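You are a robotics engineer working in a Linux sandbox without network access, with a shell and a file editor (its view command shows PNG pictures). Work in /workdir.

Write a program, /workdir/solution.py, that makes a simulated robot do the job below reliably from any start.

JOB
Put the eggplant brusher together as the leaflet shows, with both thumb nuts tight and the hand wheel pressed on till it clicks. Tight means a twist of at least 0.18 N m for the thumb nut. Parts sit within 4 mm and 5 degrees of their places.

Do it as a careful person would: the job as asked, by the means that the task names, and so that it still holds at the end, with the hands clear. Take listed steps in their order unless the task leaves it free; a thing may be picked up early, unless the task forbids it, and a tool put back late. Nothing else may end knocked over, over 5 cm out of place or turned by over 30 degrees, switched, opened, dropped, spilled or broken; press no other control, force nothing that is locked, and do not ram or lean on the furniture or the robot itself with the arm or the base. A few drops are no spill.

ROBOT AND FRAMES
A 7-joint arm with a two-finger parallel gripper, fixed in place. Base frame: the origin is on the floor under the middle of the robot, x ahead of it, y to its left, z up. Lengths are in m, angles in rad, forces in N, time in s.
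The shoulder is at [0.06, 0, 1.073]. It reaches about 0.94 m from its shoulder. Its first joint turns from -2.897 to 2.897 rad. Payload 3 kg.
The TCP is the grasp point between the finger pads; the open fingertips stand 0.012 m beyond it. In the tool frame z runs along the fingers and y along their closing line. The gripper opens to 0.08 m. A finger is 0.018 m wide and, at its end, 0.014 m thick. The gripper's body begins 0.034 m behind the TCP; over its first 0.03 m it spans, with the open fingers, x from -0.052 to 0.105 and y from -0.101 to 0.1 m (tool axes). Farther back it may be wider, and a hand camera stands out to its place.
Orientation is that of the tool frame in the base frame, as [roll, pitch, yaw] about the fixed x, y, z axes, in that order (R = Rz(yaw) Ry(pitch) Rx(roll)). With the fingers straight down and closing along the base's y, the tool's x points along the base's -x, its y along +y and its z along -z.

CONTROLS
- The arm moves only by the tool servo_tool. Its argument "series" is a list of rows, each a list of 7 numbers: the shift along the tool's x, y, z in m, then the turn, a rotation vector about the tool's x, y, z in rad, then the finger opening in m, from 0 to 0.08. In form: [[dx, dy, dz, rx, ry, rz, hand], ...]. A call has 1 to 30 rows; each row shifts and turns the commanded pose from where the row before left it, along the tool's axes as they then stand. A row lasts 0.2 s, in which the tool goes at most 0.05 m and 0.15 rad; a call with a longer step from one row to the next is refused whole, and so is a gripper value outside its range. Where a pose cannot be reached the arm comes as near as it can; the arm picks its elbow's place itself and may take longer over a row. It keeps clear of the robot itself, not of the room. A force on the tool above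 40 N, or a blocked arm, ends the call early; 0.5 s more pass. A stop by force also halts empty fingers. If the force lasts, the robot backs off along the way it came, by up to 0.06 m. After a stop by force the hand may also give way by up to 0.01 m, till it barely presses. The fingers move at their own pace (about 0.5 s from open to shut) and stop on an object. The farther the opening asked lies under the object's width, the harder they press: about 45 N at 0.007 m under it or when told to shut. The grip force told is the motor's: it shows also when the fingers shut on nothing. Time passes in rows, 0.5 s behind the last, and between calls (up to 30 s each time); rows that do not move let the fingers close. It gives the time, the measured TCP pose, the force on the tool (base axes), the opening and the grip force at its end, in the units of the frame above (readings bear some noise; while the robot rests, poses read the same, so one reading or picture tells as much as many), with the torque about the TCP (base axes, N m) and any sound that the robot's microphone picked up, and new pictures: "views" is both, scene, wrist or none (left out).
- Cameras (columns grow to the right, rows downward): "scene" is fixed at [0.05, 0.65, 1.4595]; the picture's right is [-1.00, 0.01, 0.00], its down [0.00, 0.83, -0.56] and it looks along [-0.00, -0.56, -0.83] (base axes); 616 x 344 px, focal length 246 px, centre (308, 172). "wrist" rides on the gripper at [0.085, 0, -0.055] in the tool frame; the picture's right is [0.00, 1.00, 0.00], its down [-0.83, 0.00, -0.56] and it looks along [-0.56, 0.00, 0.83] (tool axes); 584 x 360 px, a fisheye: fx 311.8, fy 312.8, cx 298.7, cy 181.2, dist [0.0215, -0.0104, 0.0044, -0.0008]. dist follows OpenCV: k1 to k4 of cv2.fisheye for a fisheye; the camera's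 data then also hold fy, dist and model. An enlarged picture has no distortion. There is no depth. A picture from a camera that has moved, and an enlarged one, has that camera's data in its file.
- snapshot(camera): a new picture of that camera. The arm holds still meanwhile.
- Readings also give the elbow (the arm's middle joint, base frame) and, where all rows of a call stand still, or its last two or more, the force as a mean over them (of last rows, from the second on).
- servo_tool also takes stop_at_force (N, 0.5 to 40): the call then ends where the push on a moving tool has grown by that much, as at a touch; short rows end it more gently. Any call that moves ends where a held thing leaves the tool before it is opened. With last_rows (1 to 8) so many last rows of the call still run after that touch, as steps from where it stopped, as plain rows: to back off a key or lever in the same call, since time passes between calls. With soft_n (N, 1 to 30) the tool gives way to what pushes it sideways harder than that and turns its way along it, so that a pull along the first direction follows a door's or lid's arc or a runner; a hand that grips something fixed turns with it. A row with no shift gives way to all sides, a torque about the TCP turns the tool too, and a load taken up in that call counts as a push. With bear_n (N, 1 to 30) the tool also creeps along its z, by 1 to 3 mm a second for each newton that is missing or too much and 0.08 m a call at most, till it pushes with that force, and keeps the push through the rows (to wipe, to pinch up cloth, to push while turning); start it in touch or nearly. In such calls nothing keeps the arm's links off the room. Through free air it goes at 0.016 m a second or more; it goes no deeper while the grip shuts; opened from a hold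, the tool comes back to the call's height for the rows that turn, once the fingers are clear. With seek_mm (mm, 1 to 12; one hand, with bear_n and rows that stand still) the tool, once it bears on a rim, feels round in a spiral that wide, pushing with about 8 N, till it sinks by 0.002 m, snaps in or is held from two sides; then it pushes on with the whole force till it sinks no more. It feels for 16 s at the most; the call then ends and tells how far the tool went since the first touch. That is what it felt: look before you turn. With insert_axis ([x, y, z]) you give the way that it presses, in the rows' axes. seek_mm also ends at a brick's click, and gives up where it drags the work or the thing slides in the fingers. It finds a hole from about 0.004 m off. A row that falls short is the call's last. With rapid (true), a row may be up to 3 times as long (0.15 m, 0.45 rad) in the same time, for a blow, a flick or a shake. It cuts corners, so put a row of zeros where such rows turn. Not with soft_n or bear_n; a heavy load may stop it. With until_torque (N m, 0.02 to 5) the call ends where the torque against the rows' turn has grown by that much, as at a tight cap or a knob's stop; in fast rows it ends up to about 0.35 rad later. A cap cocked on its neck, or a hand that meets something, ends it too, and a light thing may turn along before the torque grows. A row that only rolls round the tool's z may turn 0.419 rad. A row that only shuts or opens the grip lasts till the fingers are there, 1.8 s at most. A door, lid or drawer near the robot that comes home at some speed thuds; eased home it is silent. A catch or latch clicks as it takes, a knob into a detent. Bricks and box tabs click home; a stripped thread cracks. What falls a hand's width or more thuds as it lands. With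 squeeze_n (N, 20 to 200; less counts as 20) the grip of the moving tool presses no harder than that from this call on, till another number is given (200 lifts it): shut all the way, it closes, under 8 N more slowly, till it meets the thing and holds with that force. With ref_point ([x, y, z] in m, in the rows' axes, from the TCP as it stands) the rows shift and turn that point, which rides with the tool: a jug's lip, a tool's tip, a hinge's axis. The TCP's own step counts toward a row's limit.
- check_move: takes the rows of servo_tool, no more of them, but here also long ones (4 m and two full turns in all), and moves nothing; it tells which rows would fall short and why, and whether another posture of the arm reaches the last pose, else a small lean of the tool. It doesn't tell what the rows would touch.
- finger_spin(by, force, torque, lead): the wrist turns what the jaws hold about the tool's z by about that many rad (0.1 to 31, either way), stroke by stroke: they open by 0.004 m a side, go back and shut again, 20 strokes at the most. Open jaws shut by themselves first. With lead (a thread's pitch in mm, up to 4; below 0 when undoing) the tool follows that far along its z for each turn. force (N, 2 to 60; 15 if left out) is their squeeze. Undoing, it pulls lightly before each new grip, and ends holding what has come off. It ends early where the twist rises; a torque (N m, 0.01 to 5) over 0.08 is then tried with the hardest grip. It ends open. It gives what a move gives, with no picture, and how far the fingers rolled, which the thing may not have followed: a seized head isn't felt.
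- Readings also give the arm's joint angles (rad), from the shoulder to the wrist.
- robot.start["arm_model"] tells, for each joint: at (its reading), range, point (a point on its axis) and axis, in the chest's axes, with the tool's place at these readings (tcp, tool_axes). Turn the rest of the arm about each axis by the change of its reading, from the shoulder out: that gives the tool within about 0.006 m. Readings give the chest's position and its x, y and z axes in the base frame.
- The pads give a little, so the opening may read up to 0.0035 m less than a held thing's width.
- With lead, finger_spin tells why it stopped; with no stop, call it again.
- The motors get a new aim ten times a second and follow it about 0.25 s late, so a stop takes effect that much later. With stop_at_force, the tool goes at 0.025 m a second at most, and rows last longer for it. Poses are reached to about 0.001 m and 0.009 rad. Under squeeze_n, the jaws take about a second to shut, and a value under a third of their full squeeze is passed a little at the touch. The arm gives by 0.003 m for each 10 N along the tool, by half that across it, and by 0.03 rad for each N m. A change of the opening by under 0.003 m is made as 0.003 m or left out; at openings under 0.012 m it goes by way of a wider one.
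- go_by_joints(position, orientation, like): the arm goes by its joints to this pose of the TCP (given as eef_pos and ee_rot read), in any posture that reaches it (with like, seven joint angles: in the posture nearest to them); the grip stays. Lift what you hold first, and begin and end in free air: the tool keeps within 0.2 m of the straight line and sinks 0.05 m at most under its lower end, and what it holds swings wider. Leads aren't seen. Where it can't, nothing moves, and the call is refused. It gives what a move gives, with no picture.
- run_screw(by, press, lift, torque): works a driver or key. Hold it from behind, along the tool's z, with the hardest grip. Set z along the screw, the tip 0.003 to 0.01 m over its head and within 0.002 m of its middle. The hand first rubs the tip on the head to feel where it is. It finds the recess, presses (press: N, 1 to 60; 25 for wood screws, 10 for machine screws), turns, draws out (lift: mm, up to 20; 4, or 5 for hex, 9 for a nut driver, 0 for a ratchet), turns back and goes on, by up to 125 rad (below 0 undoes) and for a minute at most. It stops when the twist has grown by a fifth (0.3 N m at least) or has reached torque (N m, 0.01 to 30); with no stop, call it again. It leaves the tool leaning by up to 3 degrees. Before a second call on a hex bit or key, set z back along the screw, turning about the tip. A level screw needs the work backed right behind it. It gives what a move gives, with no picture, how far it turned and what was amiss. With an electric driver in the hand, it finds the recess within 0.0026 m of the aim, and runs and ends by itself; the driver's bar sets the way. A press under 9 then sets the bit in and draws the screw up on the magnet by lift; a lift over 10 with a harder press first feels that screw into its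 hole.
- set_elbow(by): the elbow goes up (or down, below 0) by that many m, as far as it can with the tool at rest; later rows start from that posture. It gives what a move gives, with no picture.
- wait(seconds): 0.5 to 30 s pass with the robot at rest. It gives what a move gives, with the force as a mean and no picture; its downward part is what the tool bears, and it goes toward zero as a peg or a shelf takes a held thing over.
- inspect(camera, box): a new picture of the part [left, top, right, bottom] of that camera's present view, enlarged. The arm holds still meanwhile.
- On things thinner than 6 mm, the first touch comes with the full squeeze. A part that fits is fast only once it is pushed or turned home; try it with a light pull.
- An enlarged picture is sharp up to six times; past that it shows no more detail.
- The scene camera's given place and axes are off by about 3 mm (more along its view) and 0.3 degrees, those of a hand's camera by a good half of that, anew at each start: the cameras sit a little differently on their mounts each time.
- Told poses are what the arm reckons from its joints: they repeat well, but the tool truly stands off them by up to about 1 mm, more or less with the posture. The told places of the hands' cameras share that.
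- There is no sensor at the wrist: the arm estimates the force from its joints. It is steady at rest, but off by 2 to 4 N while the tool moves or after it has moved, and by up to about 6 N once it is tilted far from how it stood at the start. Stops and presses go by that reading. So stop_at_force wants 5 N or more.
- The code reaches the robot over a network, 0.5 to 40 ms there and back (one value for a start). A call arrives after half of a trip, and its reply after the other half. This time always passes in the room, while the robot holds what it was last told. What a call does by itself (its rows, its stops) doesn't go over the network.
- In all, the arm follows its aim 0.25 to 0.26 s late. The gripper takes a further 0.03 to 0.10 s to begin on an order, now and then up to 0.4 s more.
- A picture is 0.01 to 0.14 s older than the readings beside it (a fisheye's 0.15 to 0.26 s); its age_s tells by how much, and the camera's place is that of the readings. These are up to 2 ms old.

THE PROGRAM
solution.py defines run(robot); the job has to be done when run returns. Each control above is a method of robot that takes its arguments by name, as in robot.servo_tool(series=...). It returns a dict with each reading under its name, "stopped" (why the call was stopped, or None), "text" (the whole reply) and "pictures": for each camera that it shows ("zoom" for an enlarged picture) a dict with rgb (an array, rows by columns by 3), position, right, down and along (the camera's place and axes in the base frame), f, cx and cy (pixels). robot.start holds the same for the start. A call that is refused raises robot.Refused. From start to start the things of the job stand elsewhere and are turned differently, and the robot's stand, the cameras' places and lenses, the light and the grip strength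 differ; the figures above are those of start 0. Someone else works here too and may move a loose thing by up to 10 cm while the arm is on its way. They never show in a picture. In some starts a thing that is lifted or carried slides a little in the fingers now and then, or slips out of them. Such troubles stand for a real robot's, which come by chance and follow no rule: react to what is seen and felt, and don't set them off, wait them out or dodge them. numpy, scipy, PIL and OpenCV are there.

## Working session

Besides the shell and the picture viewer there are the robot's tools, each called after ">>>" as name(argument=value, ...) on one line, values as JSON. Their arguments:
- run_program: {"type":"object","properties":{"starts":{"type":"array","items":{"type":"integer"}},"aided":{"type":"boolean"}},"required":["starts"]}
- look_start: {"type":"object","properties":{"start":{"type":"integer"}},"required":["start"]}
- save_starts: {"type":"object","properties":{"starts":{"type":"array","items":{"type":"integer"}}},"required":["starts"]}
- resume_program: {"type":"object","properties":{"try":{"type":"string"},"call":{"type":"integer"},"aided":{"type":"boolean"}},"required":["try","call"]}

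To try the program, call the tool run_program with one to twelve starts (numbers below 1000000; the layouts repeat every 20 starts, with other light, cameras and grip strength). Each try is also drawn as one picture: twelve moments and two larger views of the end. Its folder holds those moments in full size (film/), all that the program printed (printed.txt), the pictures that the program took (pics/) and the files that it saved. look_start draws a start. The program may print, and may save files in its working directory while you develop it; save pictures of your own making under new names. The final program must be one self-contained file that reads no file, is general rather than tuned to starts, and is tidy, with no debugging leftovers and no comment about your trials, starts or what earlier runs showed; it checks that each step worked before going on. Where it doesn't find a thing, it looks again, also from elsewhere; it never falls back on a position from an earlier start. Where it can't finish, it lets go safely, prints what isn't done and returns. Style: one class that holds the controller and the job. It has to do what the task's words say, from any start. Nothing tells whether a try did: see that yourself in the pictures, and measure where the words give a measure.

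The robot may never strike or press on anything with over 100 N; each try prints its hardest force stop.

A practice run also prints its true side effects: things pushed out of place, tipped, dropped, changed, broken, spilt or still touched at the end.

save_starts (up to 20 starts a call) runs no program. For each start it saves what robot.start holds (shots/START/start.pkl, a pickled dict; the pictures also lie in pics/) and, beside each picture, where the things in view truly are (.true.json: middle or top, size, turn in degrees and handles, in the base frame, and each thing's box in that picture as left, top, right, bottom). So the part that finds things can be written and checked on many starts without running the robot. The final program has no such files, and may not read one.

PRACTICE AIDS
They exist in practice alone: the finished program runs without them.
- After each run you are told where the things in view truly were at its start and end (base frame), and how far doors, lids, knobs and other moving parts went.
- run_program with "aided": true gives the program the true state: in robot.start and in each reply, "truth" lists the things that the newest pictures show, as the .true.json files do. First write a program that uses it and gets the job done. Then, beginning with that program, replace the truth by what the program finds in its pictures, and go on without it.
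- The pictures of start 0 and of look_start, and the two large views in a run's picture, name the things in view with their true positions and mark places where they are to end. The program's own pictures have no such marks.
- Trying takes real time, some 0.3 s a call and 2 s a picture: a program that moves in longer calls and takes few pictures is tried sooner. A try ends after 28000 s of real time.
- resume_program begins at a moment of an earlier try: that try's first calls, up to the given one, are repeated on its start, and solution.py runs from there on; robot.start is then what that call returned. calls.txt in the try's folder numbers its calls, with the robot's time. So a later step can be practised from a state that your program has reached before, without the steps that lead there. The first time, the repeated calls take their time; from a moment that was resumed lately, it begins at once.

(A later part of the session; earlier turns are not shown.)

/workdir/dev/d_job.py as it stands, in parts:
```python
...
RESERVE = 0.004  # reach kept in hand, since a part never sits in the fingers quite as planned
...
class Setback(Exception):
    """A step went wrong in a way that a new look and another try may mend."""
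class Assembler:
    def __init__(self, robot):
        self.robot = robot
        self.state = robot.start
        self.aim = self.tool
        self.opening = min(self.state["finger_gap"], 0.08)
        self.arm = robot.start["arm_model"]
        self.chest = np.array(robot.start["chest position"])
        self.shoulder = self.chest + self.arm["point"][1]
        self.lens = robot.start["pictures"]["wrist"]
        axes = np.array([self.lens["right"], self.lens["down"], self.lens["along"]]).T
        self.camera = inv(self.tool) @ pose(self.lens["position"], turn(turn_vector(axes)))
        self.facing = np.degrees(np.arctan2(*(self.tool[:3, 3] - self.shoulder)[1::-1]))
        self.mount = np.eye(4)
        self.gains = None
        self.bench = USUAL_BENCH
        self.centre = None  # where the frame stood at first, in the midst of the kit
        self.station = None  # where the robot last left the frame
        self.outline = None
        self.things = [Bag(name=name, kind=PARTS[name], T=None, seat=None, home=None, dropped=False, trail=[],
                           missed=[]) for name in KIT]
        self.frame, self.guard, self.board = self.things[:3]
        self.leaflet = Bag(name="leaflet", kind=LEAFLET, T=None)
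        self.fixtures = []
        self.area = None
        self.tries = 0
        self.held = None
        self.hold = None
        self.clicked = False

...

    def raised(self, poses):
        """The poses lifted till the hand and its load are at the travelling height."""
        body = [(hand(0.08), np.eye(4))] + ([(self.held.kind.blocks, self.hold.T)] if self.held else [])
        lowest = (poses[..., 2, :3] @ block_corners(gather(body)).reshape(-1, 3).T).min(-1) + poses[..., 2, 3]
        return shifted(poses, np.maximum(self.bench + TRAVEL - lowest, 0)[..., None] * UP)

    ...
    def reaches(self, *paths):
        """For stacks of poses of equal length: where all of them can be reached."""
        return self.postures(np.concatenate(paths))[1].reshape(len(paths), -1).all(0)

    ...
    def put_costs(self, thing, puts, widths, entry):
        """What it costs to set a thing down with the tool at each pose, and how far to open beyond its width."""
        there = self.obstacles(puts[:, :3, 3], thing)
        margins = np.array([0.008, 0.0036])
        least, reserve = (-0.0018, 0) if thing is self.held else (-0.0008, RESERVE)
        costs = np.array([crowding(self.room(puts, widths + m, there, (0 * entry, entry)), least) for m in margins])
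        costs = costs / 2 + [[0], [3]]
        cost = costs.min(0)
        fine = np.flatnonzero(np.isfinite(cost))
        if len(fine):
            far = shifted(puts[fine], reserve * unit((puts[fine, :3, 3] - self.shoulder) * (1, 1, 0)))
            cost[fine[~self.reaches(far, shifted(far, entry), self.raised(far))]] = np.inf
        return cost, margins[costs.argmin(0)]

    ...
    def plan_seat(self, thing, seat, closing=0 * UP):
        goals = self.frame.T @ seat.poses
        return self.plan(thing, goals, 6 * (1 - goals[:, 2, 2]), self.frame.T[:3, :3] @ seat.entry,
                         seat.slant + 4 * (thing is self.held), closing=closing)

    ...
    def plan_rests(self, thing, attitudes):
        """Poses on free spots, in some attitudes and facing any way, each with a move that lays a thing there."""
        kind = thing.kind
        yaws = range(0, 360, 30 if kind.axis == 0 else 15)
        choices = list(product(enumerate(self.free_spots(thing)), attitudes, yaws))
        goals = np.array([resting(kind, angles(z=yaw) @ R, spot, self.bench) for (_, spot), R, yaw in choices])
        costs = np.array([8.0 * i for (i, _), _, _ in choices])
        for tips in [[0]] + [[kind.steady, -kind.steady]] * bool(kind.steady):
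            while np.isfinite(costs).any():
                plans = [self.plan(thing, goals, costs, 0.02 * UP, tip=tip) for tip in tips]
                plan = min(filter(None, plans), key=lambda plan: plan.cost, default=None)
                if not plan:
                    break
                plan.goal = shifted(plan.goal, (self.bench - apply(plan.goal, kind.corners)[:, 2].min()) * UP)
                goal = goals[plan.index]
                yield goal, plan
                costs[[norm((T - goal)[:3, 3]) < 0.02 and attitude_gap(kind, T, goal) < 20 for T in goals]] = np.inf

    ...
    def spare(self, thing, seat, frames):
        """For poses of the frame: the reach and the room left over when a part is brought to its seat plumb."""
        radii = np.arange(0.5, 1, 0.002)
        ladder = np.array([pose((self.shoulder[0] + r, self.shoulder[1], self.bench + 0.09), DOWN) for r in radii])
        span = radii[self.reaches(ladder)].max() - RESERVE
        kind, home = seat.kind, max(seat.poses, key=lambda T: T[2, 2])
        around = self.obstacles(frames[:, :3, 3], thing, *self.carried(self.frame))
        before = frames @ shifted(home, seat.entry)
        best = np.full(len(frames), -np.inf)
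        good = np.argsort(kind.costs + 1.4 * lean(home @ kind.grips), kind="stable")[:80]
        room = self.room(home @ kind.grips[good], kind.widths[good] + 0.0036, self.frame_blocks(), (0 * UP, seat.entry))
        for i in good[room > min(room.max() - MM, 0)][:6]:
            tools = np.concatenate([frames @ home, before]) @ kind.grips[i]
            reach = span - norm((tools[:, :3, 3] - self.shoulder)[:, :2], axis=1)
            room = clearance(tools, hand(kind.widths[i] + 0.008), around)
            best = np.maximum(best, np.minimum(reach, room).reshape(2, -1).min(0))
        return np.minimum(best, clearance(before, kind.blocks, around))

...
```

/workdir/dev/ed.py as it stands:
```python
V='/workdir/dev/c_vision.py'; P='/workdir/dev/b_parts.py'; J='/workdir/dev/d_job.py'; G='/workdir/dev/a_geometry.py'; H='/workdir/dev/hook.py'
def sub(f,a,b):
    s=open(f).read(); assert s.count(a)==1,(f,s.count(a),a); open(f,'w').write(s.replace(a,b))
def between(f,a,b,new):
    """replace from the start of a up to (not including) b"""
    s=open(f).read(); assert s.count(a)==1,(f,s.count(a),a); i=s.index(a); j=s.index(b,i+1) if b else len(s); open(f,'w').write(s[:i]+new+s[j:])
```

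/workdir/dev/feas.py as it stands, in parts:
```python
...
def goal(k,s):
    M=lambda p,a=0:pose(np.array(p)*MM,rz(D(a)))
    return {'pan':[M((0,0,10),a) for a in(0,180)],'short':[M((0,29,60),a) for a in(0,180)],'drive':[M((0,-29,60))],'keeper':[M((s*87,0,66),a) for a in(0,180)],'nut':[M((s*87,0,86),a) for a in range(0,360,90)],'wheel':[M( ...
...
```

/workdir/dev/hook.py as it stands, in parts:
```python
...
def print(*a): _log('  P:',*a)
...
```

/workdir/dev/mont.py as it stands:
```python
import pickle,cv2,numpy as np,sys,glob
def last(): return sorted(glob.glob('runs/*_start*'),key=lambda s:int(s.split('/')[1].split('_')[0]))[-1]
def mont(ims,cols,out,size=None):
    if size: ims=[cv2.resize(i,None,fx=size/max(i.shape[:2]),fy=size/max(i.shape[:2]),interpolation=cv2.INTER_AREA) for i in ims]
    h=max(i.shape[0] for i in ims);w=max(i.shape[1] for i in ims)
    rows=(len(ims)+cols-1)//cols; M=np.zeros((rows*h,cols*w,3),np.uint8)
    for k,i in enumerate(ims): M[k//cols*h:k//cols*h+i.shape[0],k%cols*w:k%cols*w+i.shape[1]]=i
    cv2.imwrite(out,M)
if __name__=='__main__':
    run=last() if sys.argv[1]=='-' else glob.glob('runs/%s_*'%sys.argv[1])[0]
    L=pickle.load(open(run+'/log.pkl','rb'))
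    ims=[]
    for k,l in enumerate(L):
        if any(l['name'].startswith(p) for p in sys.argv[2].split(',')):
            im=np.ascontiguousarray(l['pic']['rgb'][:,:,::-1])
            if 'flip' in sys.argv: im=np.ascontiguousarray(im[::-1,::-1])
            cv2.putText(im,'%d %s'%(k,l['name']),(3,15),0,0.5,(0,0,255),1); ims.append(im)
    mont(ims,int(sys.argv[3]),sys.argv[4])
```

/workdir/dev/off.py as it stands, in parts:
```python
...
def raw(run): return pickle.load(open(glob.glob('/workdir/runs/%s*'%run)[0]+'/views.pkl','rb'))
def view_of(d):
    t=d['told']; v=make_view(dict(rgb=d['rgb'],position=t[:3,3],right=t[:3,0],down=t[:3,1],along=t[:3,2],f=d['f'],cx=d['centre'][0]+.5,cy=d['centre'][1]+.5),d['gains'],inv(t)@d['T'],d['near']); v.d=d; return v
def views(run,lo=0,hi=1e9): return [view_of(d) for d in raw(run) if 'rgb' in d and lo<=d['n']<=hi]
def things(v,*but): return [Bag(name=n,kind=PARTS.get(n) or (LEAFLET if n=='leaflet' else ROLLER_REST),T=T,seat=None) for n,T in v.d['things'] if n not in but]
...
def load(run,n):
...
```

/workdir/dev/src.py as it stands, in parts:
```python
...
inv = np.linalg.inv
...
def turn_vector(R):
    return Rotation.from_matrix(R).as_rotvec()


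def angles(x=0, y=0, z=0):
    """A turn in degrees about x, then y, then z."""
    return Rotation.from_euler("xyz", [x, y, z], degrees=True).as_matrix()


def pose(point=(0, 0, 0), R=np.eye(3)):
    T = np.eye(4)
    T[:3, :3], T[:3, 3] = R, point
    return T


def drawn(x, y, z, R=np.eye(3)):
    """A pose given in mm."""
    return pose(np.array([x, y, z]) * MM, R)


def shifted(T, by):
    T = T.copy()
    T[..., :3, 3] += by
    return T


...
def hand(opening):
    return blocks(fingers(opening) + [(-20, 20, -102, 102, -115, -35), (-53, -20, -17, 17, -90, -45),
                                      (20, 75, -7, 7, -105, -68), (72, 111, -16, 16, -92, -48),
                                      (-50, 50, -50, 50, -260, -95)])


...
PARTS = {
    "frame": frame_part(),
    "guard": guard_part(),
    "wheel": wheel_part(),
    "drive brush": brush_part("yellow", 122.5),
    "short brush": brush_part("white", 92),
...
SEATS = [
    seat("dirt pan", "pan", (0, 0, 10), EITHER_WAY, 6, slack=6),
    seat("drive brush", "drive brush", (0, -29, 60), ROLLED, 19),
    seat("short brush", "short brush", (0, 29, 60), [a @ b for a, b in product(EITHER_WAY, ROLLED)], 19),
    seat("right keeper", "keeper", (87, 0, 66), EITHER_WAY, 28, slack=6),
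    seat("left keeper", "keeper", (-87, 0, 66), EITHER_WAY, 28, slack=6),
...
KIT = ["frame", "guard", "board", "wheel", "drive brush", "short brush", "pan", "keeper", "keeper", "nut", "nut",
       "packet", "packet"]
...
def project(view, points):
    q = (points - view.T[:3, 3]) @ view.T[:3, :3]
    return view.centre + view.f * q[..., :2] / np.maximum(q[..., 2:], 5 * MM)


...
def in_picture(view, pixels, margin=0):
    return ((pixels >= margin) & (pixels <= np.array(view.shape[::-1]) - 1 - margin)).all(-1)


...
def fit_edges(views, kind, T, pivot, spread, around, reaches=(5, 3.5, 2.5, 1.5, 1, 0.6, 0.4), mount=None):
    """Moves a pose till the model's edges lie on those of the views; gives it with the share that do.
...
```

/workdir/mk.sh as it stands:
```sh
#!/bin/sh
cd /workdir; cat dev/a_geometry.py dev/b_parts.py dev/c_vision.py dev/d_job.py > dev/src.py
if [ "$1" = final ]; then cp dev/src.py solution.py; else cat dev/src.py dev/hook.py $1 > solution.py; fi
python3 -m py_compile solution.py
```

```bash
cd /workdir; sed -n '/splash guard try 0/,/splash guard try 2/p' runs/054_start368/log.txt | cut -c1-220; echo; sed -n '/splash guard try 9/,$p' runs/054_start368/log.txt | cut -c1-200; ls runs/054_start368/state*; echo; sed -n '/left keeper try 1/,/hand wheel try 0/p' runs/054_start363/log.txt | grep -v finger_spin | cut -c1-170
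```

```text
--- splash guard try 0 at #443
locate #443-450 0.7s guard tilt 0.0 z 7.6  d102
plan_seat #450-450 0.7s guard cost 20 lean 0/0 at [75.  0. 72.] margin 12.0/8.0
  still_there #453-455 0.1s [-0.1 -0.1 0.1 | -0.0 0.0 0.0]q0.90 f0.44 seen 0.39 d103
  check_hold #458-460 0.1s REF gap 5.0 [0.0 -0.2 0.8 | -0.4 0.3 -0.2] q0.95 d104
plan_seat #461-461 0.0s guard none
  P: the guard does not sit well in the fingers
  check_hold #462-464 0.1s firm gap 5.0 [-0.2 -0.2 -0.0 | -0.1 -0.8 -0.1] q0.89 d105
recover #461-464 0.1s 
--- splash guard try 1 at #464
plan_seat #464-464 0.0s guard none
  check_hold #465-467 0.2s firm gap 5.0 [0.0 -0.1 -0.0 | 0.0 0.1 0.0] q0.90 d106
set_down #464-472 0.3s 
locate #472-479 0.8s guard tilt 0.0 z 7.6  d108
plan_seat #479-479 0.6s guard cost 20 lean 0/0 at [75.  0. 72.] margin 12.0/8.0
  still_there #482-484 0.1s [0.1 0.3 -0.2 | 0.0 0.0 -0.0]q0.97 f0.44 seen 0.36 d109
  check_hold #487-489 0.1s REF gap 5.0 [0.0 -0.3 0.0 | -0.4 0.7 -0.1] q0.92 d110
plan_seat #490-490 0.0s guard none
  P: the guard does not sit well in the fingers
  check_hold #491-493 0.2s SLID gap 5.0 [0.9 -0.2 -1.2 | 0.5 -1.4 0.1] q0.89 d111
recover #490-493 0.2s 
--- splash guard try 2 at #493

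--- splash guard try 9 at #695
plan_seat #695-695 0.0s guard none
  check_hold #696-698 0.2s firm gap 5.0 [-0.0 -0.1 -0.0 | 0.0 -0.1 -0.1] q0.75 d154
set_down #695-703 0.3s 
locate #703-710 1.2s guard tilt 6.9 z 7.6  d156
plan_seat #710-710 1.1s guard cost 22 lean 16/15 at [-35.   0.  72.] margin 12.0/8.0
  still_there #713-715 0.1s [-0.0 -0.4 -0.0 | 0.0 0.1 -0.0]q0.88 f0.74 seen 0.68 d157
  check_hold #718-720 0.3s REF gap 5.0 [-0.7 -0.5 0.5 | -0.4 -0.3 -0.1] q0.70 d158
plan_seat #721-721 0.0s guard none
  P: the guard does not sit well in the fingers
  check_hold #722-724 0.3s firm gap 5.0 [-0.1 -0.0 0.0 | 0.2 -0.2 -0.1] q0.71 d159
set_down #721-729 0.4s 
  P: Not done: splash guard
calls 729 cpu 124
runs/054_start368/state_111.pkl
runs/054_start368/state_151.pkl
runs/054_start368/state_165.pkl
runs/054_start368/state_232.pkl
runs/054_start368/state_271.pkl
runs/054_start368/state_311.pkl
runs/054_start368/state_32.pkl
runs/054_start368/state_403.pkl
runs/054_start368/state_443.pkl
runs/054_start368/state_72.pkl

--- left keeper try 1 at #286
locate #286-293 0.7s keeper tilt 0.0 z -0.1  d63
plan_seat #293-293 0.3s keeper cost 8 lean 0/0 at [ 0.  0. 20.] margin 12.0/8.0
  still_there #296-298 0.1s [0.1 -0.3 -0.2 | 0.0 0.0 0.1]q0.86 f0.71 seen 1.00 d64
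  check_hold #301-303 0.2s REF gap 17.2 [-0.8 0.1 1.8 | -0.2 -0.2 -0.0] q0.97 d65
  sight_frame #307-307 0.1s [-0.5 -0.2 -0.0 | 0.0 0.0 -0.0]q0.76 f0.92 seen 0.73 d66
  check_hold #307-309 0.2s firm gap 17.2 [-0.1 -0.4 0.1 | 0.1 0.0 -0.0] q0.97 d67
  check_hold #311-313 0.2s firm gap 17.2 [-0.0 0.3 0.0 | -0.1 -0.0 0.0] q0.93 d68
insert #314-315 0.0s short 0.8 force [-0.3, -0.8, 1.9]
  sight_frame #325-325 0.1s [0.4 0.2 0.0 | -0.0 -0.0 0.1]q0.72 f0.88 seen 0.87 d69
confirm #318-325 0.3s left keeper [1.0 0.3 -0.5 | -0.2 -1.2 -0.4] q0.83 f0.77 seen 1.90 d71
  P: The left keeper is in place.
--- right thumb nut try 0 at #325
plan_seat #325-325 0.2s nut cost 10 lean 4/0 at [ 0.  0. 19.] margin 12.0/8.0
plan_seat #325-325 0.1s nut none
plan_seat #325-325 0.4s nut cost 0 lean 0/0 at [ 0.  0. 16.] margin 12.0/8.0
plan_aside #325-325 1.0s nut cost 40 lean 12/8 at [ 0. -1. 19.] margin 8.0/8.0
locate #325-332 1.4s nut tilt 0.0 z 8.0  d73
plan_seat #332-332 0.1s nut cost 0 lean 0/0 at [ 0.  0. 16.] margin 12.0/8.0
  still_there #335-337 0.1s [-0.6 -0.4 -0.1 | 0.0 -0.0 0.0]q0.71 f0.74 seen 0.99 d74
  check_hold #340-342 0.1s REF gap 24.4 [-1.2 -0.6 1.5 | 0.2 -0.8 0.0] q0.99 d75
  sight_frame #346-346 0.1s [-0.1 0.1 -0.1 | -0.0 -0.0 -0.2]q0.72 f0.90 seen 0.80 d76
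  P: a keeper has been knocked askew
  check_hold #347-349 0.1s firm gap 24.4 [-0.1 0.2 0.1 | -0.0 0.1 -0.0] q0.96 d77
recover #346-349 0.1s 
--- right keeper try 1 at #349
  check_hold #350-352 0.2s firm gap 24.4 [-0.2 0.0 -0.1 | -0.0 -0.2 -0.0] q0.98 d78
set_down #349-357 0.3s 
locate #357-364 1.0s keeper tilt 0.0 z 65.9  d80
plan_seat #364-364 0.2s keeper cost 14 lean 8/8 at [ 0.  0. 20.] margin 12.0/8.0
  still_there #367-369 0.1s [0.8 -0.1 -0.2 | -0.0 0.0 0.0]q0.93 f0.71 seen 0.93 d81
  check_hold #372-374 0.2s REF gap 18.1 [0.1 0.1 0.2 | -0.0 -0.0 -0.2] q0.93 d82
insert #374-375 0.0s short 1.6 force [-2.6, -4.9, 5.1]
  sight_frame #385-385 0.1s [-0.3 0.2 0.1 | -0.0 0.0 0.1]q0.77 f0.88 seen 1.06 d83
confirm #378-385 SETBACK the right keeper does not sit in its place
   right keeper [0.4 0.1 0.1 | 0.0 0.8 5.2] q0.93 f0.84 seen 1.80 d85
  P: the right keeper does not sit in its place
recover #385-385 0.0s 
--- right keeper try 2 at #385
locate #385-392 1.3s keeper tilt 0.0 z 66.0  d87
plan_seat #392-392 0.4s keeper cost 15 lean 8/8 at [ 0.  0. 20.] margin 12.0/8.0
  still_there #395-397 0.1s [0.5 0.1 -0.2 | -0.0 0.0 0.1]q0.95 f0.75 seen 0.93 d88
  check_hold #400-402 0.2s REF gap 18.8 [-0.1 -0.3 0.2 | -0.1 0.2 -1.0] q0.92 d89
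insert #402-403 0.0s short -0.5 force [-1.5, -3.4, 6.3]
  sight_frame #413-413 0.1s [0.0 -0.2 0.0 | -0.0 -0.0 0.1]q0.72 f0.90 seen 1.14 d90
confirm #406-413 0.4s right keeper [0.1 0.3 0.0 | -0.0 -0.4 0.4] q0.91 f0.83 seen 1.78 d92
  P: The right keeper is in place.
--- right thumb nut try 0 at #413
plan_seat #413-413 0.2s nut cost 4 lean 1/0 at [ 0.  0. 16.] margin 12.0/8.0
plan_seat #413-413 0.1s nut none
plan_seat #413-413 0.5s nut cost 0 lean 0/0 at [ 0.  0. 16.] margin 12.0/8.0
plan_aside #413-413 1.0s nut cost 35 lean 9/8 at [-0. -1. 19.] margin 8.0/8.0
locate #413-420 1.9s nut tilt 0.0 z 8.0  d94
plan_seat #420-420 0.1s nut cost 0 lean 0/0 at [ 0.  0. 16.] margin 12.0/8.0
  still_there #423-425 0.1s [-0.3 -0.5 -0.1 | -0.0 -0.0 0.0]q0.71 f0.74 seen 0.99 d95
  check_hold #428-430 0.2s REF gap 25.6 [-0.9 -0.3 1.2 | 0.2 -0.5 0.0] q0.89 d96
  sight_frame #434-434 0.1s [0.1 -0.1 -0.0 | -0.0 -0.0 0.0]q0.81 f0.84 seen 0.79 d97
  check_hold #434-436 0.1s firm gap 25.6 [-0.1 0.0 0.0 | 0.0 -0.1 0.0] q0.97 d98
  check_hold #438-440 0.2s firm gap 25.6 [-0.1 -0.1 -0.1 | 0.0 -0.0 -0.0] q0.97 d99
insert #441-442 0.0s short 6.6 force [-1.8, -0.7, 0.0]
tighten #442-448 0.1s 
  sight_frame #456-456 0.2s [0.6 0.2 -0.0 | -0.0 -0.0 -0.1]q0.80 f0.80 seen 1.39 d100
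confirm #448-456 0.6s right thumb nut [0.0 0.3 -0.2 | 1.1 0.2 -0.0] q0.92 f0.87 seen 1.38 d102
  P: The right thumb nut is in place.
--- left thumb nut try 0 at #456
locate #456-463 2.8s nut tilt 0.0 z -0.0  d104
plan_seat #463-463 0.2s nut none
plan_seat #463-463 0.7s nut cost 0 lean 0/0 at [ 0.  0. 16.] margin 12.0/8.0
plan_aside #463-463 1.3s nut cost 19 lean 8/8 at [-1.  1. 19.] margin 12.0/8.0
  still_there #466-468 0.1s [-0.6 0.7 -0.0 | -0.0 0.0 -0.0]q0.70 f0.84 seen 0.95 d105
  check_hold #471-473 0.2s REF gap 25.6 [-1.6 -0.7 2.1 | 0.4 -0.9 -0.1] q0.90 d106
  check_hold #476-478 0.2s firm gap 25.6 [0.2 0.5 -0.0 | -0.1 0.1 0.0] q0.98 d107
set_down #474-483 0.4s 
locate #483-490 2.8s nut tilt 0.0 z -0.0  d109
plan_seat #490-490 0.9s nut cost 0 lean 0/0 at [ 0.  0. 16.] margin 12.0/8.0
  still_there #493-495 0.1s [-0.4 -0.2 -0.1 | 0.0 0.0 0.0]q0.72 f0.72 seen 1.00 d110
  check_hold #498-500 0.3s REF gap 26.2 [0.0 -0.3 0.7 | -0.2 -0.0 0.0] q0.92 d111
  sight_frame #504-504 0.1s [-0.2 -0.0 -0.0 | 0.0 -0.0 -0.0]q0.74 f0.46 seen 0.34 d112
  check_hold #504-506 0.2s firm gap 26.2 [-0.1 0.3 -0.1 | 0.1 0.1 -0.0] q0.92 d113
  check_hold #508-510 0.2s firm gap 26.2 [-0.0 0.0 -0.0 | 0.0 -0.0 -0.0] q0.90 d114
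   #513 servo_tool STOP stopped in row 3: it sank and bears again, or is held from two sides; the commanded pose is now the measured one
   #513 servo_tool: the tool went since the first touch: [-0.0003, -0.0008, -0.0085]
insert #511-514 0.0s short 7.1 force [2.1, 0.2, 1.8]
tighten #514-518 0.1s 
  sight_frame #526-526 0.1s [0.3 -0.1 -0.0 | 0.0 -0.0 0.1]q0.75 f0.86 seen 0.98 d115
confirm #518-526 0.5s left thumb nut [0.2 -0.1 -0.1 | -0.7 -0.3 -0.0] q0.94 f0.90 seen 1.90 d117
  P: The left thumb nut is in place.
--- hand wheel try 0 at #526
```

```bash
cd /workdir; sed -n '/right keeper try 0/,/left keeper try 1/p' runs/054_start363/log.txt | grep -v 'plan_seat' | cut -c1-150; echo;  sed -n '/right keeper try 0/,/splash guard try 0/p' runs/054_start374/log.txt | grep 'confirm\|pull\|shift\|insert' | cut -c1-170; cat dev/kq.py; cat dev/off.py
```

```text
--- right keeper try 0 at #149
locate #149-156 1.1s keeper tilt 0.0 z -0.0  d35
  still_there #159-161 0.1s [0.8 -0.2 -0.1 | 0.0 0.0 0.1]q0.78 f0.76 seen 1.00 d36
  check_hold #164-166 0.3s REF gap 17.2 [-1.0 -0.2 2.2 | -0.0 -0.3 0.1] q0.98 d37
  sight_frame #170-170 0.1s [-0.4 0.4 -0.0 | 0.0 -0.0 -0.0]q0.86 f0.82 seen 0.67 d38
  check_hold #170-172 0.2s firm gap 17.2 [-0.1 -0.3 -0.1 | 0.0 -0.0 0.0] q0.97 d39
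  check_hold #174-176 0.2s firm gap 17.2 [-0.1 0.1 -0.1 | -0.1 -0.1 0.0] q0.98 d40
insert #177-178 0.0s short 1.3 force [-1.7, -0.4, 1.2]
  sight_frame #188-188 0.1s [0.5 -0.5 0.0 | -0.0 -0.0 0.1]q0.84 f0.78 seen 1.36 d41
confirm #181-188 0.5s right keeper [0.4 0.2 -0.7 | 0.6 0.7 -0.1] q0.89 f0.83 seen 1.83 d43
  P: The right keeper is in place.
--- left keeper try 0 at #188
locate #188-195 1.2s keeper tilt 0.0 z 8.0  d45
plan_pull #195-195 3.2s leeway 8.7 at [ 87. -61.  70.] move [3.1 8.6 -0.0 | 0.0 0.0 5.9]
  still_there #198-200 0.1s [0.3 -0.2 0.1 | 0.1 -0.0 -0.1]q0.86 f0.83 seen 0.75 d46
locate #207-215 2.2s frame tilt 0.1 z 0.1  d48
shift_frame #195-215 2.4s [619.0 461.9 740.4 | -0.1 -0.1 -132.6]
locate #215-222 1.2s keeper tilt 0.0 z 7.9  d50
plan_pull #222-222 0.6s leeway 5.2 at [ 87. -61.  70.] move [18.1 -27.4 -0.0 | -0.0 -0.0 -8.1]
  still_there #225-227 0.2s [0.2 0.1 0.0 | 0.1 -0.0 -0.1]q0.86 f0.81 seen 0.75 d51
locate #234-242 2.0s frame tilt 0.1 z 0.1  d53
shift_frame #222-242 2.3s [591.1 462.8 740.4 | -0.1 -0.1 -141.1]
locate #242-249 1.2s keeper tilt 0.0 z 8.0  d55
plan_aside #249-249 0.6s keeper cost 38 lean 0/0 at [ 0. 38. 20.] margin 12.0/8.0
  still_there #252-254 0.1s [0.3 -0.3 -0.2 | -0.0 0.0 -0.1]q0.88 f0.82 seen 0.98 d56
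  check_hold #257-259 0.2s REF gap 17.2 [0.3 -0.2 1.5 | 0.0 -0.2 0.2] q0.92 d57
  check_hold #261-263 0.3s firm gap 17.2 [0.2 0.2 0.2 | -0.0 0.0 -0.1] q0.81 d58
set_down #260-268 0.5s 
locate #268-275 0.8s keeper tilt 0.0 z -0.0  d60
  still_there #278-280 0.1s [0.5 0.4 -0.1 | 0.0 0.0 -0.4]q0.74 f0.74 seen 1.00 d61
fetch #275-284 SETBACK the fingers missed the keeper
  P: the fingers missed the keeper
recover #284-286 0.0s 
--- left keeper try 1 at #286

insert #177-178 0.0s short 0.3 force [0.9, -2.5, 4.1]
confirm #181-188 0.4s right keeper [-0.3 0.5 -0.6 | -0.4 0.2 -0.1] q0.89 f0.83 seen 1.76 d43
insert #216-217 0.0s short 1.4 force [2.0, -3.4, 4.3]
confirm #220-227 0.4s left keeper [-1.2 -0.4 0.9 | -1.1 -0.2 -1.5] q0.87 f0.74 seen 1.89 d53
insert #255-256 0.0s short 6.7 force [1.1, -0.9, 2.5]
confirm #262-270 0.7s right thumb nut [0.0 -0.1 0.0 | -0.8 -0.6 0.0] q0.92 f0.88 seen 1.43 d63
insert #325-326 0.0s short 6.6 force [-0.3, -1.2, 2.2]
confirm #332-340 0.7s left thumb nut [0.3 0.1 -0.2 | 0.7 -0.6 0.0] q0.90 f0.91 seen 1.89 d78
plan_pull #347-347 1.1s leeway 12.2 at [-87. -61.  70.] move [-42.4 -25.8 0.0 | -0.0 0.0 -2.1]
shift_frame #347-367 2.8s [587.7 399.4 740.2 | 0.0 -0.1 -135.0]
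insert #397-400 0.0s short -2.1 force [-1.9, -3.5, 0.3]
confirm #404-411 0.8s hand wheel [-0.8 -0.3 -0.2 | -0.0 -0.7 -0.0] q0.86 f0.94 seen 1.96 d93
exec(open('/workdir/dev/off.py').read())
import re
out=[]
for d in sorted(sum((glob.glob('/workdir/runs/%s*'%r) for r in sys.argv[1:]),[])):
    run=d.split('/')[-1]; R=raw(run); log=open(d+'/log.txt').read()
    for side,x in(('right',87),('left',-87)):
        m=re.search(r'--- %s thumb nut try 0.*?sight_frame #(\d+)'%side,log,re.S)
        if not m: continue
        n=int(m[1]); i=[k for k,r in enumerate(R) if r['n']==n]
        if not i: continue
        v=view_of(R[i[0]]); F=dict(R[i[0]+1]['things'])['frame']; home=F@drawn(x,0,66); k=PARTS['keeper']
        ar=[(t.kind.blocks,t.T) for t in things(v,'keeper','frame')]
        res=[]
        for yaw in (0,5,-5):
            H=home@pose(R=angles(z=yaw))
            T,q=fit_edges([v],k,H,H,(1,1,.3,.3,.3,6),ar); res.append((np.degrees(turn_vector((inv(home)@T)[:3,:3]))[2],q))
        out.append(np.ravel(res))
        if abs(res[0][0])>1.5 or res[0][1]<.6 or max(abs(res[1][0]),abs(res[2][0]))>1.5: print(run,side,np.round(res,2).ravel())
print(len(out),np.percentile(np.array(out)[:,1],[0,10,50]))
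import pickle,glob,sys,os,time; sys.path.insert(0,'/workdir/dev')
exec(''.join(open('/workdir/dev/%s.py'%n).read() for n in('a_geometry','b_parts','c_vision','d_job')))
from mont import mont
def raw(run): return pickle.load(open(glob.glob('/workdir/runs/%s*'%run)[0]+'/views.pkl','rb'))
def view_of(d):
    t=d['told']; v=make_view(dict(rgb=d['rgb'],position=t[:3,3],right=t[:3,0],down=t[:3,1],along=t[:3,2],f=d['f'],cx=d['centre'][0]+.5,cy=d['centre'][1]+.5),d['gains'],inv(t)@d['T'],d['near']); v.d=d; return v
def views(run,lo=0,hi=1e9): return [view_of(d) for d in raw(run) if 'rgb' in d and lo<=d['n']<=hi]
def things(v,*but): return [Bag(name=n,kind=PARTS.get(n) or (LEAFLET if n=='leaflet' else ROLLER_REST),T=T,seat=None) for n,T in v.d['things'] if n not in but]
def fmt(T): return '[%s | %s]'%(' '.join('%.1f'%v for v in T[:3,3]*1000),' '.join('%.1f'%v for v in np.degrees(turn_vector(T[:3,:3]))))
def draw(view,items):
    im=np.ascontiguousarray(view.rgb[:,:,::-1]).copy()
    for kind,T,col in items:
        for u in project(view,apply(T,kind.points[visible_edges(view,kind,T,[])])): cv2.circle(im,(int(u[0]*16),int(u[1]*16)),12,col,-1,cv2.LINE_AA,4)
    return im
def hsv(v): return cv2.cvtColor(cv2.GaussianBlur(v.rgb.astype(np.float32),(0,0),1.0)*v.d['gains'],cv2.COLOR_RGB2HSV)
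def load(run,n):
    d=pickle.load(open(glob.glob('/workdir/runs/%s*'%run)[0]+'/state_%d.pkl'%n,'rb')); st=pickle.load(open('/workdir/shots/0/start.pkl','rb'))
    a=Assembler(Bag(start=st)); d.pop('n')
    for t,(T,seat,home,dropped) in zip(a.things,d.pop('things')):
        t.T,t.home,t.dropped=T,home,dropped; t.seat=next((x for x in SEATS if x.name==seat),None)
        if t.seat: a.frame.kind=joined(a.frame.kind,t.kind,home)
    a.leaflet.T=d.pop('leaflet'); a.fixtures=[Bag(name='roller rest',kind=ROLLER_REST,T=T) for T in d.pop('fixtures')]
    a.area=hull(np.vstack([apply(t.T,t.kind.corners) for t in a.things[:-2] if t.T is not None])); d.setdefault('station',a.frame.T); d.setdefault('centre',d['station'][:3,3]); vars(a).update(d)
    if apply(inv(a.board.T),a.centre)[1]<0: a.board.T=a.board.T@pose(R=angles(z=180))
    return a
def top(a,extra=(),size=400):
    im=np.full((size,size,3),255,np.uint8); C=inv(a.frame.T); s=size/0.7
    px=lambda p:np.int32((apply(C,p)[:,:2]*(1,-1)+(0,-.05))*s+size/2)
    cv2.polylines(im,[px(np.c_[a.outline,np.full(len(a.outline),a.bench)])],True,(255,0,0))
    for b,T,col in [(t.kind.blocks,t.T,(0,0,0)) for t in a.others()]+list(extra):
        for c in block_corners(gather([(b,T)])): cv2.polylines(im,[cv2.convexHull(px(c))],True,col)
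    return im
```

```bash
cd /workdir; export OMP_NUM_THREADS=1; cat > dev/kq2.py <<'E'
exec(open('/workdir/dev/off.py').read())
run,x,lo,hi=sys.argv[1],*map(int,sys.argv[2:5]); k=PARTS['keeper']; ims=[]
for v in views(run,lo,hi):
    F=dict(v.d['things']).get('frame')
    if F is None: continue
    F,qf=fit_edges([v],PARTS['frame'],F,F,(5,5,.1,.05,.05,3),[])
    home=F@drawn(x,0,66)
    if not in_picture(v,project(v,home[:3,3]),20): continue
    ar=[(t.kind.blocks,t.T) for t in things(v,'keeper','frame')]
    res=[]
    for yaw in (0,5,-5):
        H=home@pose(R=angles(z=yaw))
        T,q=fit_edges([v],k,H,H,(1,1,.3,.3,.3,6),ar); res.append((q,np.degrees(turn_vector((inv(home)@T)[:3,:3]))[2]))
    print(v.d['n'],'qf %.2f'%qf,'q %.2f yaw %.1f'%max(res))
E
python3 dev/kq2.py 054_start363 87 181 346; echo; python3 dev/kq2.py 054_start374 -87 220 460
```

```text
185 qf 0.57 q 0.93 yaw -0.2
188 qf 0.59 q 0.83 yaw -0.4
200 qf 0.62 q 0.91 yaw -0.3
212 qf 0.61 q 0.87 yaw -0.2
215 qf 0.58 q 0.89 yaw -0.4
227 qf 0.64 q 0.91 yaw 0.0
239 qf 0.35 q 0.70 yaw 3.1
242 qf 0.40 q 0.79 yaw 2.5
346 qf 0.51 q 0.74 yaw 2.9

224 qf 0.52 q 0.85 yaw -1.1
227 qf 0.47 q 0.89 yaw -1.0
248 qf 0.54 q 0.90 yaw -1.2
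270 qf 0.51 q 0.90 yaw -1.6
318 qf 0.41 q 0.92 yaw -1.3
337 qf 0.51 q 0.91 yaw 2.4
340 qf 0.47 q 0.85 yaw 2.4
352 qf 0.61 q 0.81 yaw 3.3
364 qf 0.39 q 0.86 yaw 1.4
367 qf 0.47 q 0.87 yaw 2.3
432 qf 0.36 q 0.94 yaw 2.4
434 qf 0.36 q 0.93 yaw 2.4
438 qf 0.37 q 0.89 yaw 2.3
443 qf 0.35 q 0.93 yaw 1.3
446 qf 0.33 q 0.98 yaw 2.3
449 qf 0.39 q 0.97 yaw 2.2
456 qf 0.45 q 0.83 yaw 2.4
459 qf 0.46 q 0.87 yaw 2.3
```

```bash
cd /workdir; export OMP_NUM_THREADS=1; ls runs/054_start374 | grep -v '^d[0-9]'; cat > dev/kq3.py <<'E'
exec(open('/workdir/dev/off.py').read())
import re
k=PARTS['keeper']; out=[]
for d in sorted(sum((glob.glob('/workdir/runs/%s*'%r) for r in sys.argv[1:]),[])):
    run=d.split('/')[-1]; R=raw(run); log=open(d+'/log.txt').read(); row=[]
    for side,x in(('right',87),('left',-87)):
        m=re.findall(r'confirm #(\d+)-(\d+) [\d.]+s %s thumb nut'%side,log)
        if not m: row+=[np.nan]*2; continue
        lo,hi=map(int,m[-1]); i=[j for j,r in enumerate(R) if lo<r['n']<=hi]
        V=[view_of(R[j]) for j in i]; F=dict(V[0].d['things'])['frame']; F,qf=fit_edges(V,PARTS['frame'],F,F,(2,2,.1,.05,.05,1),[]); home=F@drawn(x,0,66)
        ar=[(t.kind.blocks,t.T) for t in things(V[0],'keeper','frame')]
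        T,q=fit_edges(V,k,home,home,(1,1,.3,.3,.3,6),ar); row+=[np.degrees(turn_vector((inv(home)@T)[:3,:3]))[2],q]
    out.append(row)
    if np.nanmax(np.abs(row[::2]))>1.5 or min(row[1::2])<.65: print(run,np.round(row,2))
print(len(out),np.round(np.nanpercentile(out,[0,10,50,90,100],axis=0),2))
E
python3 dev/kq3.py 054 051 047 039
```

```text
calls.txt
film
film.png
log.txt
pics
printed.txt
solution.py
state_110.pkl
state_149.pkl
state_188.pkl
state_227.pkl
state_270.pkl
state_32.pkl
state_340.pkl
state_411.pkl
state_71.pkl
views.pkl
039_start283 [-2.    0.89 -0.9   0.9 ]
051_start343 [4.5  0.78 0.09 0.79]
054_start374 [-0.3   0.86  2.42  0.88]
48 [[-2.    0.76 -0.9   0.72]
 [-0.29  0.81 -0.29  0.79]
 [ 0.04  0.87  0.1   0.87]
 [ 0.49  0.91  0.4   0.9 ]
 [ 4.5   0.93  2.42  0.93]]/workdir/dev/kq3.py:14: RuntimeWarning: All-NaN slice encountered
  if np.nanmax(np.abs(row[::2]))>1.5 or min(row[1::2])<.65: print(run,np.round(row,2))
```

```bash
cd /workdir; export OMP_NUM_THREADS=1; cat > dev/w4.py <<'E'
exec(open('/workdir/dev/off.py').read())
a=load('054_start368',443); g=a.guard; s=SEATS[-1]
p=a.plan_seat(g,s); print(p and (p.cost,p.grip[:3,3]),a.spare(g,s,a.frame.T[None]))
a.held=g; a.hold=Bag(T=inv(p.grip),width=p.width,gap=.005)
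put=(p.goal@p.grip)[None]; e=a.frame.T[:3,:3]@s.entry
print(a.plan_seat(g,s) is not None,a.reaches(put),a.reaches(shifted(put,e)),a.reaches(a.raised(put)),a.raised(put)[0,2,3]-a.bench,put[0,2,3]+e[2]-a.bench)
E
python3 dev/w4.py
```

```text
(np.float64(20.212102826981134), array([0.075, 0.   , 0.072])) [-0.00332604]
False [ True] [ True] [False] 0.22215610014184606 0.1540461144262244
```

```bash
cd /workdir; export OMP_NUM_THREADS=1; cat > /tmp/e.py <<'E'
exec(open('/workdir/dev/ed.py').read())
sub(J,'''    def raised(self, poses):
        """The poses lifted till the hand and its load are at the travelling height."""
        body = [(hand(0.08), np.eye(4))] + ([(self.held.kind.blocks, self.hold.T)] if self.held else [])
''','''    def raised(self, poses, laden=True):
        """The poses lifted till the hand is at the travelling height, and if laden also what it holds."""
        body = [(hand(0.08), np.eye(4))] + ([(self.held.kind.blocks, self.hold.T)] if self.held and laden else [])
''')
sub(J,'''(-0.0008, RESERVE)''','''(-0.0008, thing.reserve)''')
sub(J,'''shifted(far, entry), self.raised(far))]]''','''shifted(far, entry), self.raised(far, laden=False))]]''')
sub(J,'''.max() - RESERVE''','''.max() - thing.reserve''')
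sub(J,'''missed=[]) for name in KIT]''','''missed=[], reserve=RESERVE) for name in KIT]''')
sub(J,'''        if not plan:
            raise Setback(f"the {thing.name} does not sit well in the fingers")''','''        if not plan:
            thing.reserve += RESERVE
            raise Setback(f"the {thing.name} does not sit well in the fingers")''')
E
python3 /tmp/e.py; python3 dev/w4.py; cat rs.sh; ./rs.sh 054_start368 443; grep -l "does not sit well" runs/0[345]*/log.txt | head -20
```

```text
(np.float64(20.212102826981134), array([0.075, 0.   , 0.072])) [-0.00332604]
True [ True] [ True] [False] 0.22215610014184606 0.1540461144262244
#!/bin/sh
# rs.sh run call [extra]
cd /workdir; ./mk.sh $3; echo "
RESUME='$(ls -d /workdir/runs/$1* | head -1)/state_$2.pkl'" >> solution.py
runs/031_start252/log.txt
runs/042_start308/log.txt
runs/051_start341/log.txt
runs/051_start344/log.txt
runs/051_start348/log.txt
runs/054_start368/log.txt
```

>>> resume_program(try="054_start368", call=443)

```text
start 368: the program ran to its end; ended at 1077 s after 48 calls; force stops 0; side effects: none; picture: runs/055_start368/film.png
truly, at the start (base frame, m): brusher frame middle [0.605, 0.487, 0.791], turned -51.0 degrees; dirt pan middle [0.754, 0.364, 0.751], turned 56.0 degrees; drive brush middle [0.431, 0.673, 0.769], turned -43.0 degrees; short brush middle [0.471, 0.616, 0.769], turned -43.0 degrees; bearing keeper middle [0.517, 0.239, 0.754], turned 80.0 degrees; bearing keeper middle [0.346, 0.546, 0.75], turned 22.0 degrees; splash guard middle [0.576, 0.284, 0.79], turned -47.0 degrees; thumb nut middle [0.592, 0.341, 0.748], turned 29.0 degrees; thumb nut middle [0.354, 0.37, 0.748], turned -127.0 degrees; hand wheel middle [0.624, 0.181, 0.775], turned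 -137.0 degrees; fittings board middle [0.538, 0.279, 0.752], turned -47.0 degrees
truly, at the end (base frame, m): brusher frame middle [0.61, 0.501, 0.791], turned -55.0 degrees; dirt pan middle [0.61, 0.501, 0.761], turned 125.0 degrees; drive brush middle [0.594, 0.473, 0.801], turned -145.0 degrees; short brush middle [0.633, 0.517, 0.801], turned 35.0 degrees; bearing keeper middle [0.56, 0.572, 0.817], turned 125.0 degrees; bearing keeper middle [0.659, 0.429, 0.817], turned 125.0 degrees; splash guard middle [0.659, 0.535, 0.812], turned 125.0 degrees; thumb nut middle [0.56, 0.573, 0.835], turned -68.0 degrees; thumb nut middle [0.659, 0.429, 0.835], turned 20.0 degrees; hand wheel middle [0.652, 0.389, 0.801], turned -145.0 degrees; brusher leaflet middle [0.792, 0.615, 0.873], turned -41.0 degrees; fittings board middle [0.538, 0.279, 0.752], turned -47.0 degrees; roller rest middle [0.446, 0.638, 0.747], turned -43.0 degrees
truly, parts that move: light switch rocker turns from -7 (shut) to 7 (open) degrees: 7 at the start, 7 to 7 on the way, 7 at the end; second light switch rocker turns from -7 (shut) to 7 (open) degrees: 7 at the start, 7 to 7 on the way, 7 at the end; brown mailer right inner wall turns from 90 (shut) to 0 (open) degrees: -0 at the start, -0 to -0 on the way, -0 at the end; brown mailer right wall top turns from 90 (shut) to 0 (open) degrees: -0 at the start, -0 to -0 on the way, -0 at the end; brown mailer right back ear turns from 90 (shut) to 0 (open) degrees: 0 at the start, 0 to 0 on the way, 0 at the end; brown mailer right outer wall turns from 90 (shut) to 0 (open) degrees: -0 at the start, -0 to -0 on the way, -0 at the end
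```

```bash
cd /workdir; cut -c1-160 runs/055_start368/log.txt; for r in 031_start252 042_start308 051_start341 051_start344 051_start348; do echo == $r; grep -B4 "does not sit well" runs/$r/log.txt | cut -c1-150 | head -12; done
```

```text
--- splash guard try 0 at #443
locate #443-450 0.9s guard tilt 0.0 z 7.7  d2
plan_seat #450-450 0.7s guard cost 20 lean 0/0 at [75.  0. 72.] margin 12.0/8.0
  still_there #453-455 0.1s [0.1 -0.2 -0.1 | 0.0 -0.0 0.0]q0.94 f0.35 seen 0.33 d3
  check_hold #458-460 0.2s REF gap 5.0 [0.1 -0.5 0.7 | -0.6 0.5 -0.0] q0.99 d4
  sight_frame #464-464 0.1s [0.5 0.6 -0.1 | 0.0 -0.0 -0.0]q0.75 f0.86 seen 0.85 d5
  check_hold #464-466 0.2s firm gap 5.0 [-0.1 0.2 -0.1 | 0.1 -0.2 0.0] q0.90 d6
  check_hold #468-470 0.3s firm gap 5.0 [0.0 -0.0 0.1 | -0.0 0.1 0.0] q0.91 d7
  check_hold #473-475 0.2s firm gap 5.0 [-0.1 0.1 -0.2 | 0.1 0.1 0.0] q0.86 d8
  check_hold #476-478 0.3s firm gap 5.0 [-0.1 -0.1 -0.2 | 0.0 0.1 -0.0] q0.86 d9
  check_hold #479-481 0.2s firm gap 5.0 [0.1 0.3 0.3 | 0.0 -0.2 0.0] q0.89 d10
slot_in #471-481 0.7s short 0.3
  sight_frame #491-491 0.3s [0.2 -0.1 -0.0 | 0.0 -0.0 -0.1]q0.77 f0.76 seen 1.79 d11
confirm #484-491 0.7s splash guard [1.8 -0.3 1.1 | 0.3 -0.7 -0.0] q0.81 f0.45 seen 0.96 d13
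  P: The splash guard is in place.
  P: The brusher is assembled.
calls 491 cpu 5
== 031_start252
  still_there #382-384 0.1s [0.8 -0.3 -0.0 | -0.0 -0.2 -0.4]q0.98 f0.72 seen 0.74 d89
  check_hold #387-389 0.3s REF gap 5.1 [-0.1 0.5 0.5 | -0.0 0.0 0.2] q0.65 d90
pick #379-390 0.4s 
plan_seat #390-390 0.0s guard none
  P: the guard does not sit well in the fingers
--
  still_there #411-413 0.1s [-1.2 0.2 -0.2 | -0.0 -0.2 0.0]q0.90 f0.70 seen 0.90 d95
  check_hold #416-418 0.9s REF gap 5.1 [-0.3 0.5 0.5 | -0.0 -0.1 0.2] q0.62 d96
pick #408-419 1.1s 
plan_seat #419-419 0.0s guard none
  P: the guard does not sit well in the fingers
--
== 042_start308
  still_there #473-475 0.1s [-0.5 0.3 0.1 | 0.0 0.0 -0.1]q0.94 f0.52 seen 0.45 d108
  check_hold #478-480 0.3s REF gap 5.0 [0.2 0.1 -0.3 | -0.1 0.2 0.1] q0.86 d109
pick #470-481 0.4s 
plan_seat #481-481 0.0s guard none
  P: the guard does not sit well in the fingers
== 051_start341
plan_seat #393-393 1.0s guard none
  check_hold #396-398 0.2s REF gap 5.0 [0.8 -0.3 0.6 | -0.2 -0.7 -0.2] q0.88 d91
pry #383-399 1.4s 
plan_seat #399-399 0.0s guard none
  P: the guard does not sit well in the fingers
--
plan_seat #431-431 1.0s guard none
  check_hold #434-436 0.3s REF gap 5.0 [0.8 -0.3 -0.1 | -0.2 -0.4 -0.3] q0.86 d99
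pry #421-437 1.5s 
plan_seat #437-437 0.0s guard none
  P: the guard does not sit well in the fingers
== 051_start344
plan_seat #387-387 1.0s guard none
  check_hold #390-392 0.3s REF gap 5.0 [0.7 0.1 -0.2 | -0.0 -0.8 -0.0] q0.83 d90
pry #377-393 1.5s 
plan_seat #393-393 0.0s guard none
  P: the guard does not sit well in the fingers
--
plan_seat #425-425 1.1s guard none
  check_hold #428-430 0.2s REF gap 5.0 [0.2 -0.2 -1.3 | -0.1 -0.8 -0.5] q0.83 d98
pry #415-431 1.5s 
plan_seat #431-431 0.0s guard none
  P: the guard does not sit well in the fingers
== 051_start348
plan_seat #443-443 1.1s guard none
  check_hold #446-448 0.2s REF gap 5.0 [0.7 0.0 -0.1 | -0.1 -0.4 -0.0] q0.85 d100
pry #433-449 1.5s 
plan_seat #449-449 0.0s guard none
  P: the guard does not sit well in the fingers
--
plan_seat #481-481 1.0s guard none
  check_hold #484-486 0.2s REF gap 5.0 [-0.4 -0.1 -0.3 | -0.1 -0.4 -0.1] q0.85 d108
pry #471-487 1.4s 
plan_seat #487-487 0.0s guard none
  P: the guard does not sit well in the fingers
```

View /workdir/runs/055_start368/film.png

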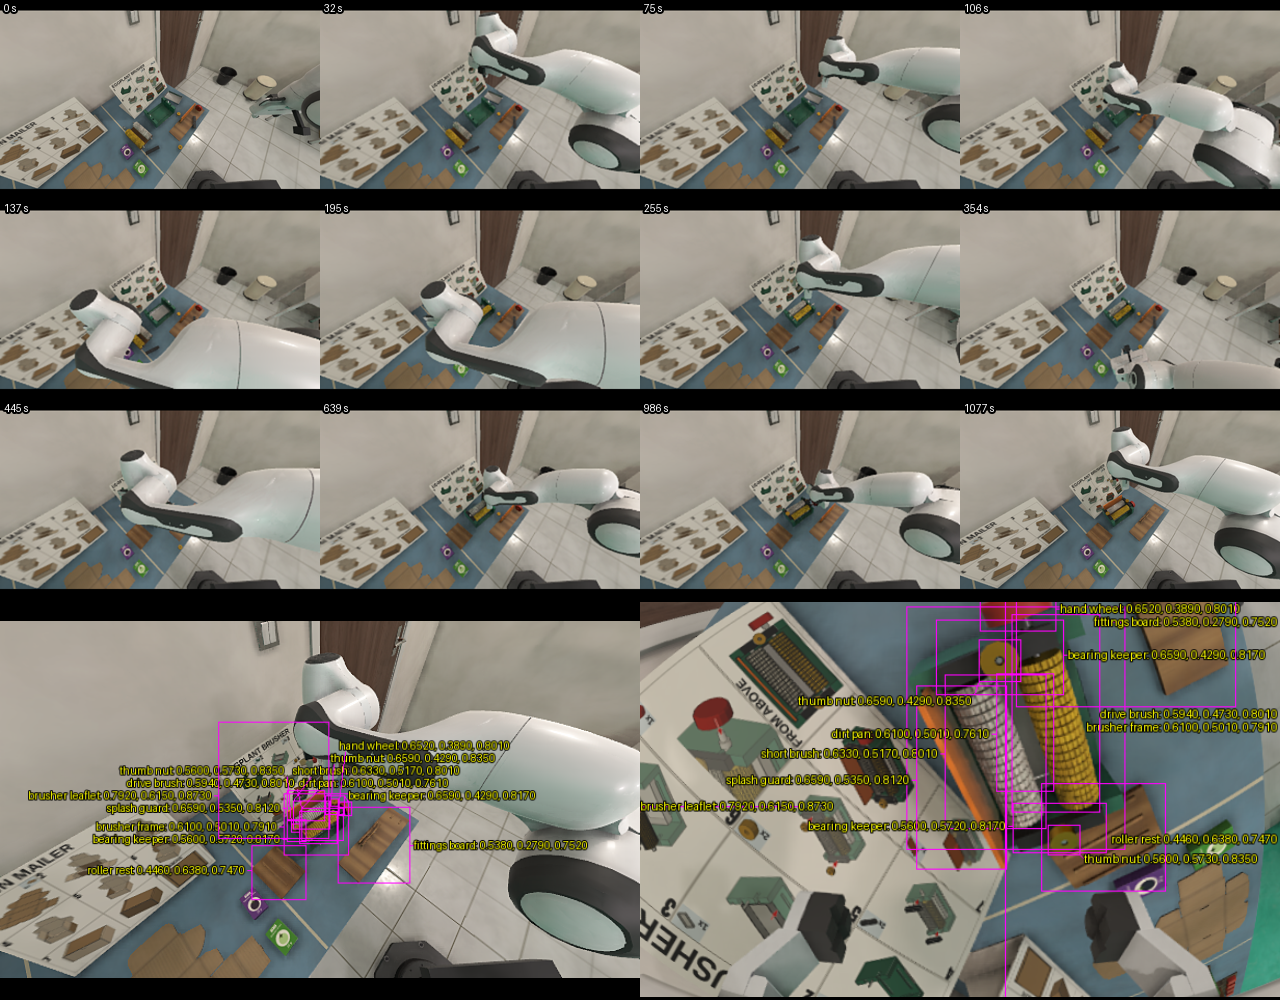

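```bash
cd /workdir; python3 - <<'E'
import glob,re,collections
C=collections.Counter(); n=0
for d in sorted(glob.glob('runs/0*')):
    try: L=open(d+'/log.txt').read()
    except: continue
    if 'calibrate' not in L or int(d[5:8])<25: continue
    n+=1
    ls=L.split('\n')
    for i,l in enumerate(ls):
        if l.startswith('  P:') and 'slipped' in l:
            ctx=[x.split()[0] for x in ls[max(0,i-3):i] if 'SETBACK' in x]; row=[re.findall(r'row (\d+)',x) for x in ls[max(0,i-4):i] if 'left the tool' in x]
            print(d[5:],l[9:-27],ctx,row,'OK' if 'is assembled' in L else 'FAIL')
print(n)
E
```

```text
029_start243 pan ['pick'] [] FAIL
029_start243 pan [] [['9']] FAIL
031_start247 keeper ['set_down'] [['6']] OK
031_start250 nut ['pick'] [['7']] OK
032_start272 nut [] [['4']] OK
035_start266 pan [] [['13']] OK
035_start273 nut [] [['13']] OK
036_start277 nut ['set_down'] [['29']] OK
039_start301 guard [] [['7']] FAIL
042_start300 guard [] [] FAIL
042_start302 guard [] [] FAIL
042_start303 guard [] [] FAIL
042_start306 nut [] [['4']] FAIL
042_start306 guard [] [] FAIL
042_start307 guard [] [] FAIL
042_start308 guard ['set_down'] [] FAIL
042_start309 guard [] [] FAIL
042_start313 guard [] [] FAIL
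042_start316 pan [] [['6']] FAIL
042_start316 guard [] [] FAIL
042_start325 guard [] [] FAIL
042_start334 guard [] [] FAIL
042_start335 nut ['pick'] [['7']] FAIL
042_start335 guard [] [] FAIL
047_start310 guard [] [] OK
047_start311 pan ['pick'] [['7']] OK
047_start311 guard [] [] OK
047_start312 nut [] [['16']] OK
047_start312 guard [] [] OK
047_start314 keeper [] [['5']] OK
047_start314 guard [] [] OK
047_start315 nut [] [['20']] FAIL
047_start317 guard [] [] OK
047_start318 guard [] [] OK
047_start319 guard [] [] OK
047_start320 guard [] [] OK
047_start321 guard [] [] OK
047_start322 guard [] [] OK
047_start324 guard [] [] OK
051_start340 guard [] [] OK
051_start341 guard ['set_down'] [] OK
051_start342 keeper ['fetch'] [['7']] OK
051_start342 guard [] [] OK
051_start343 guard [] [] OK
051_start344 guard ['set_down'] [] OK
051_start345 guard [] [] OK
051_start346 guard [] [] OK
051_start347 guard [] [] OK
051_start348 guard ['set_down'] [] OK
051_start349 guard [] [] OK
051_start353 guard [] [] OK
051_start356 guard [] [] OK
054_start370 keeper ['fetch'] [['7']] OK
054_start371 keeper ['set_down', 'lay_aside'] [['7']] OK
104
```

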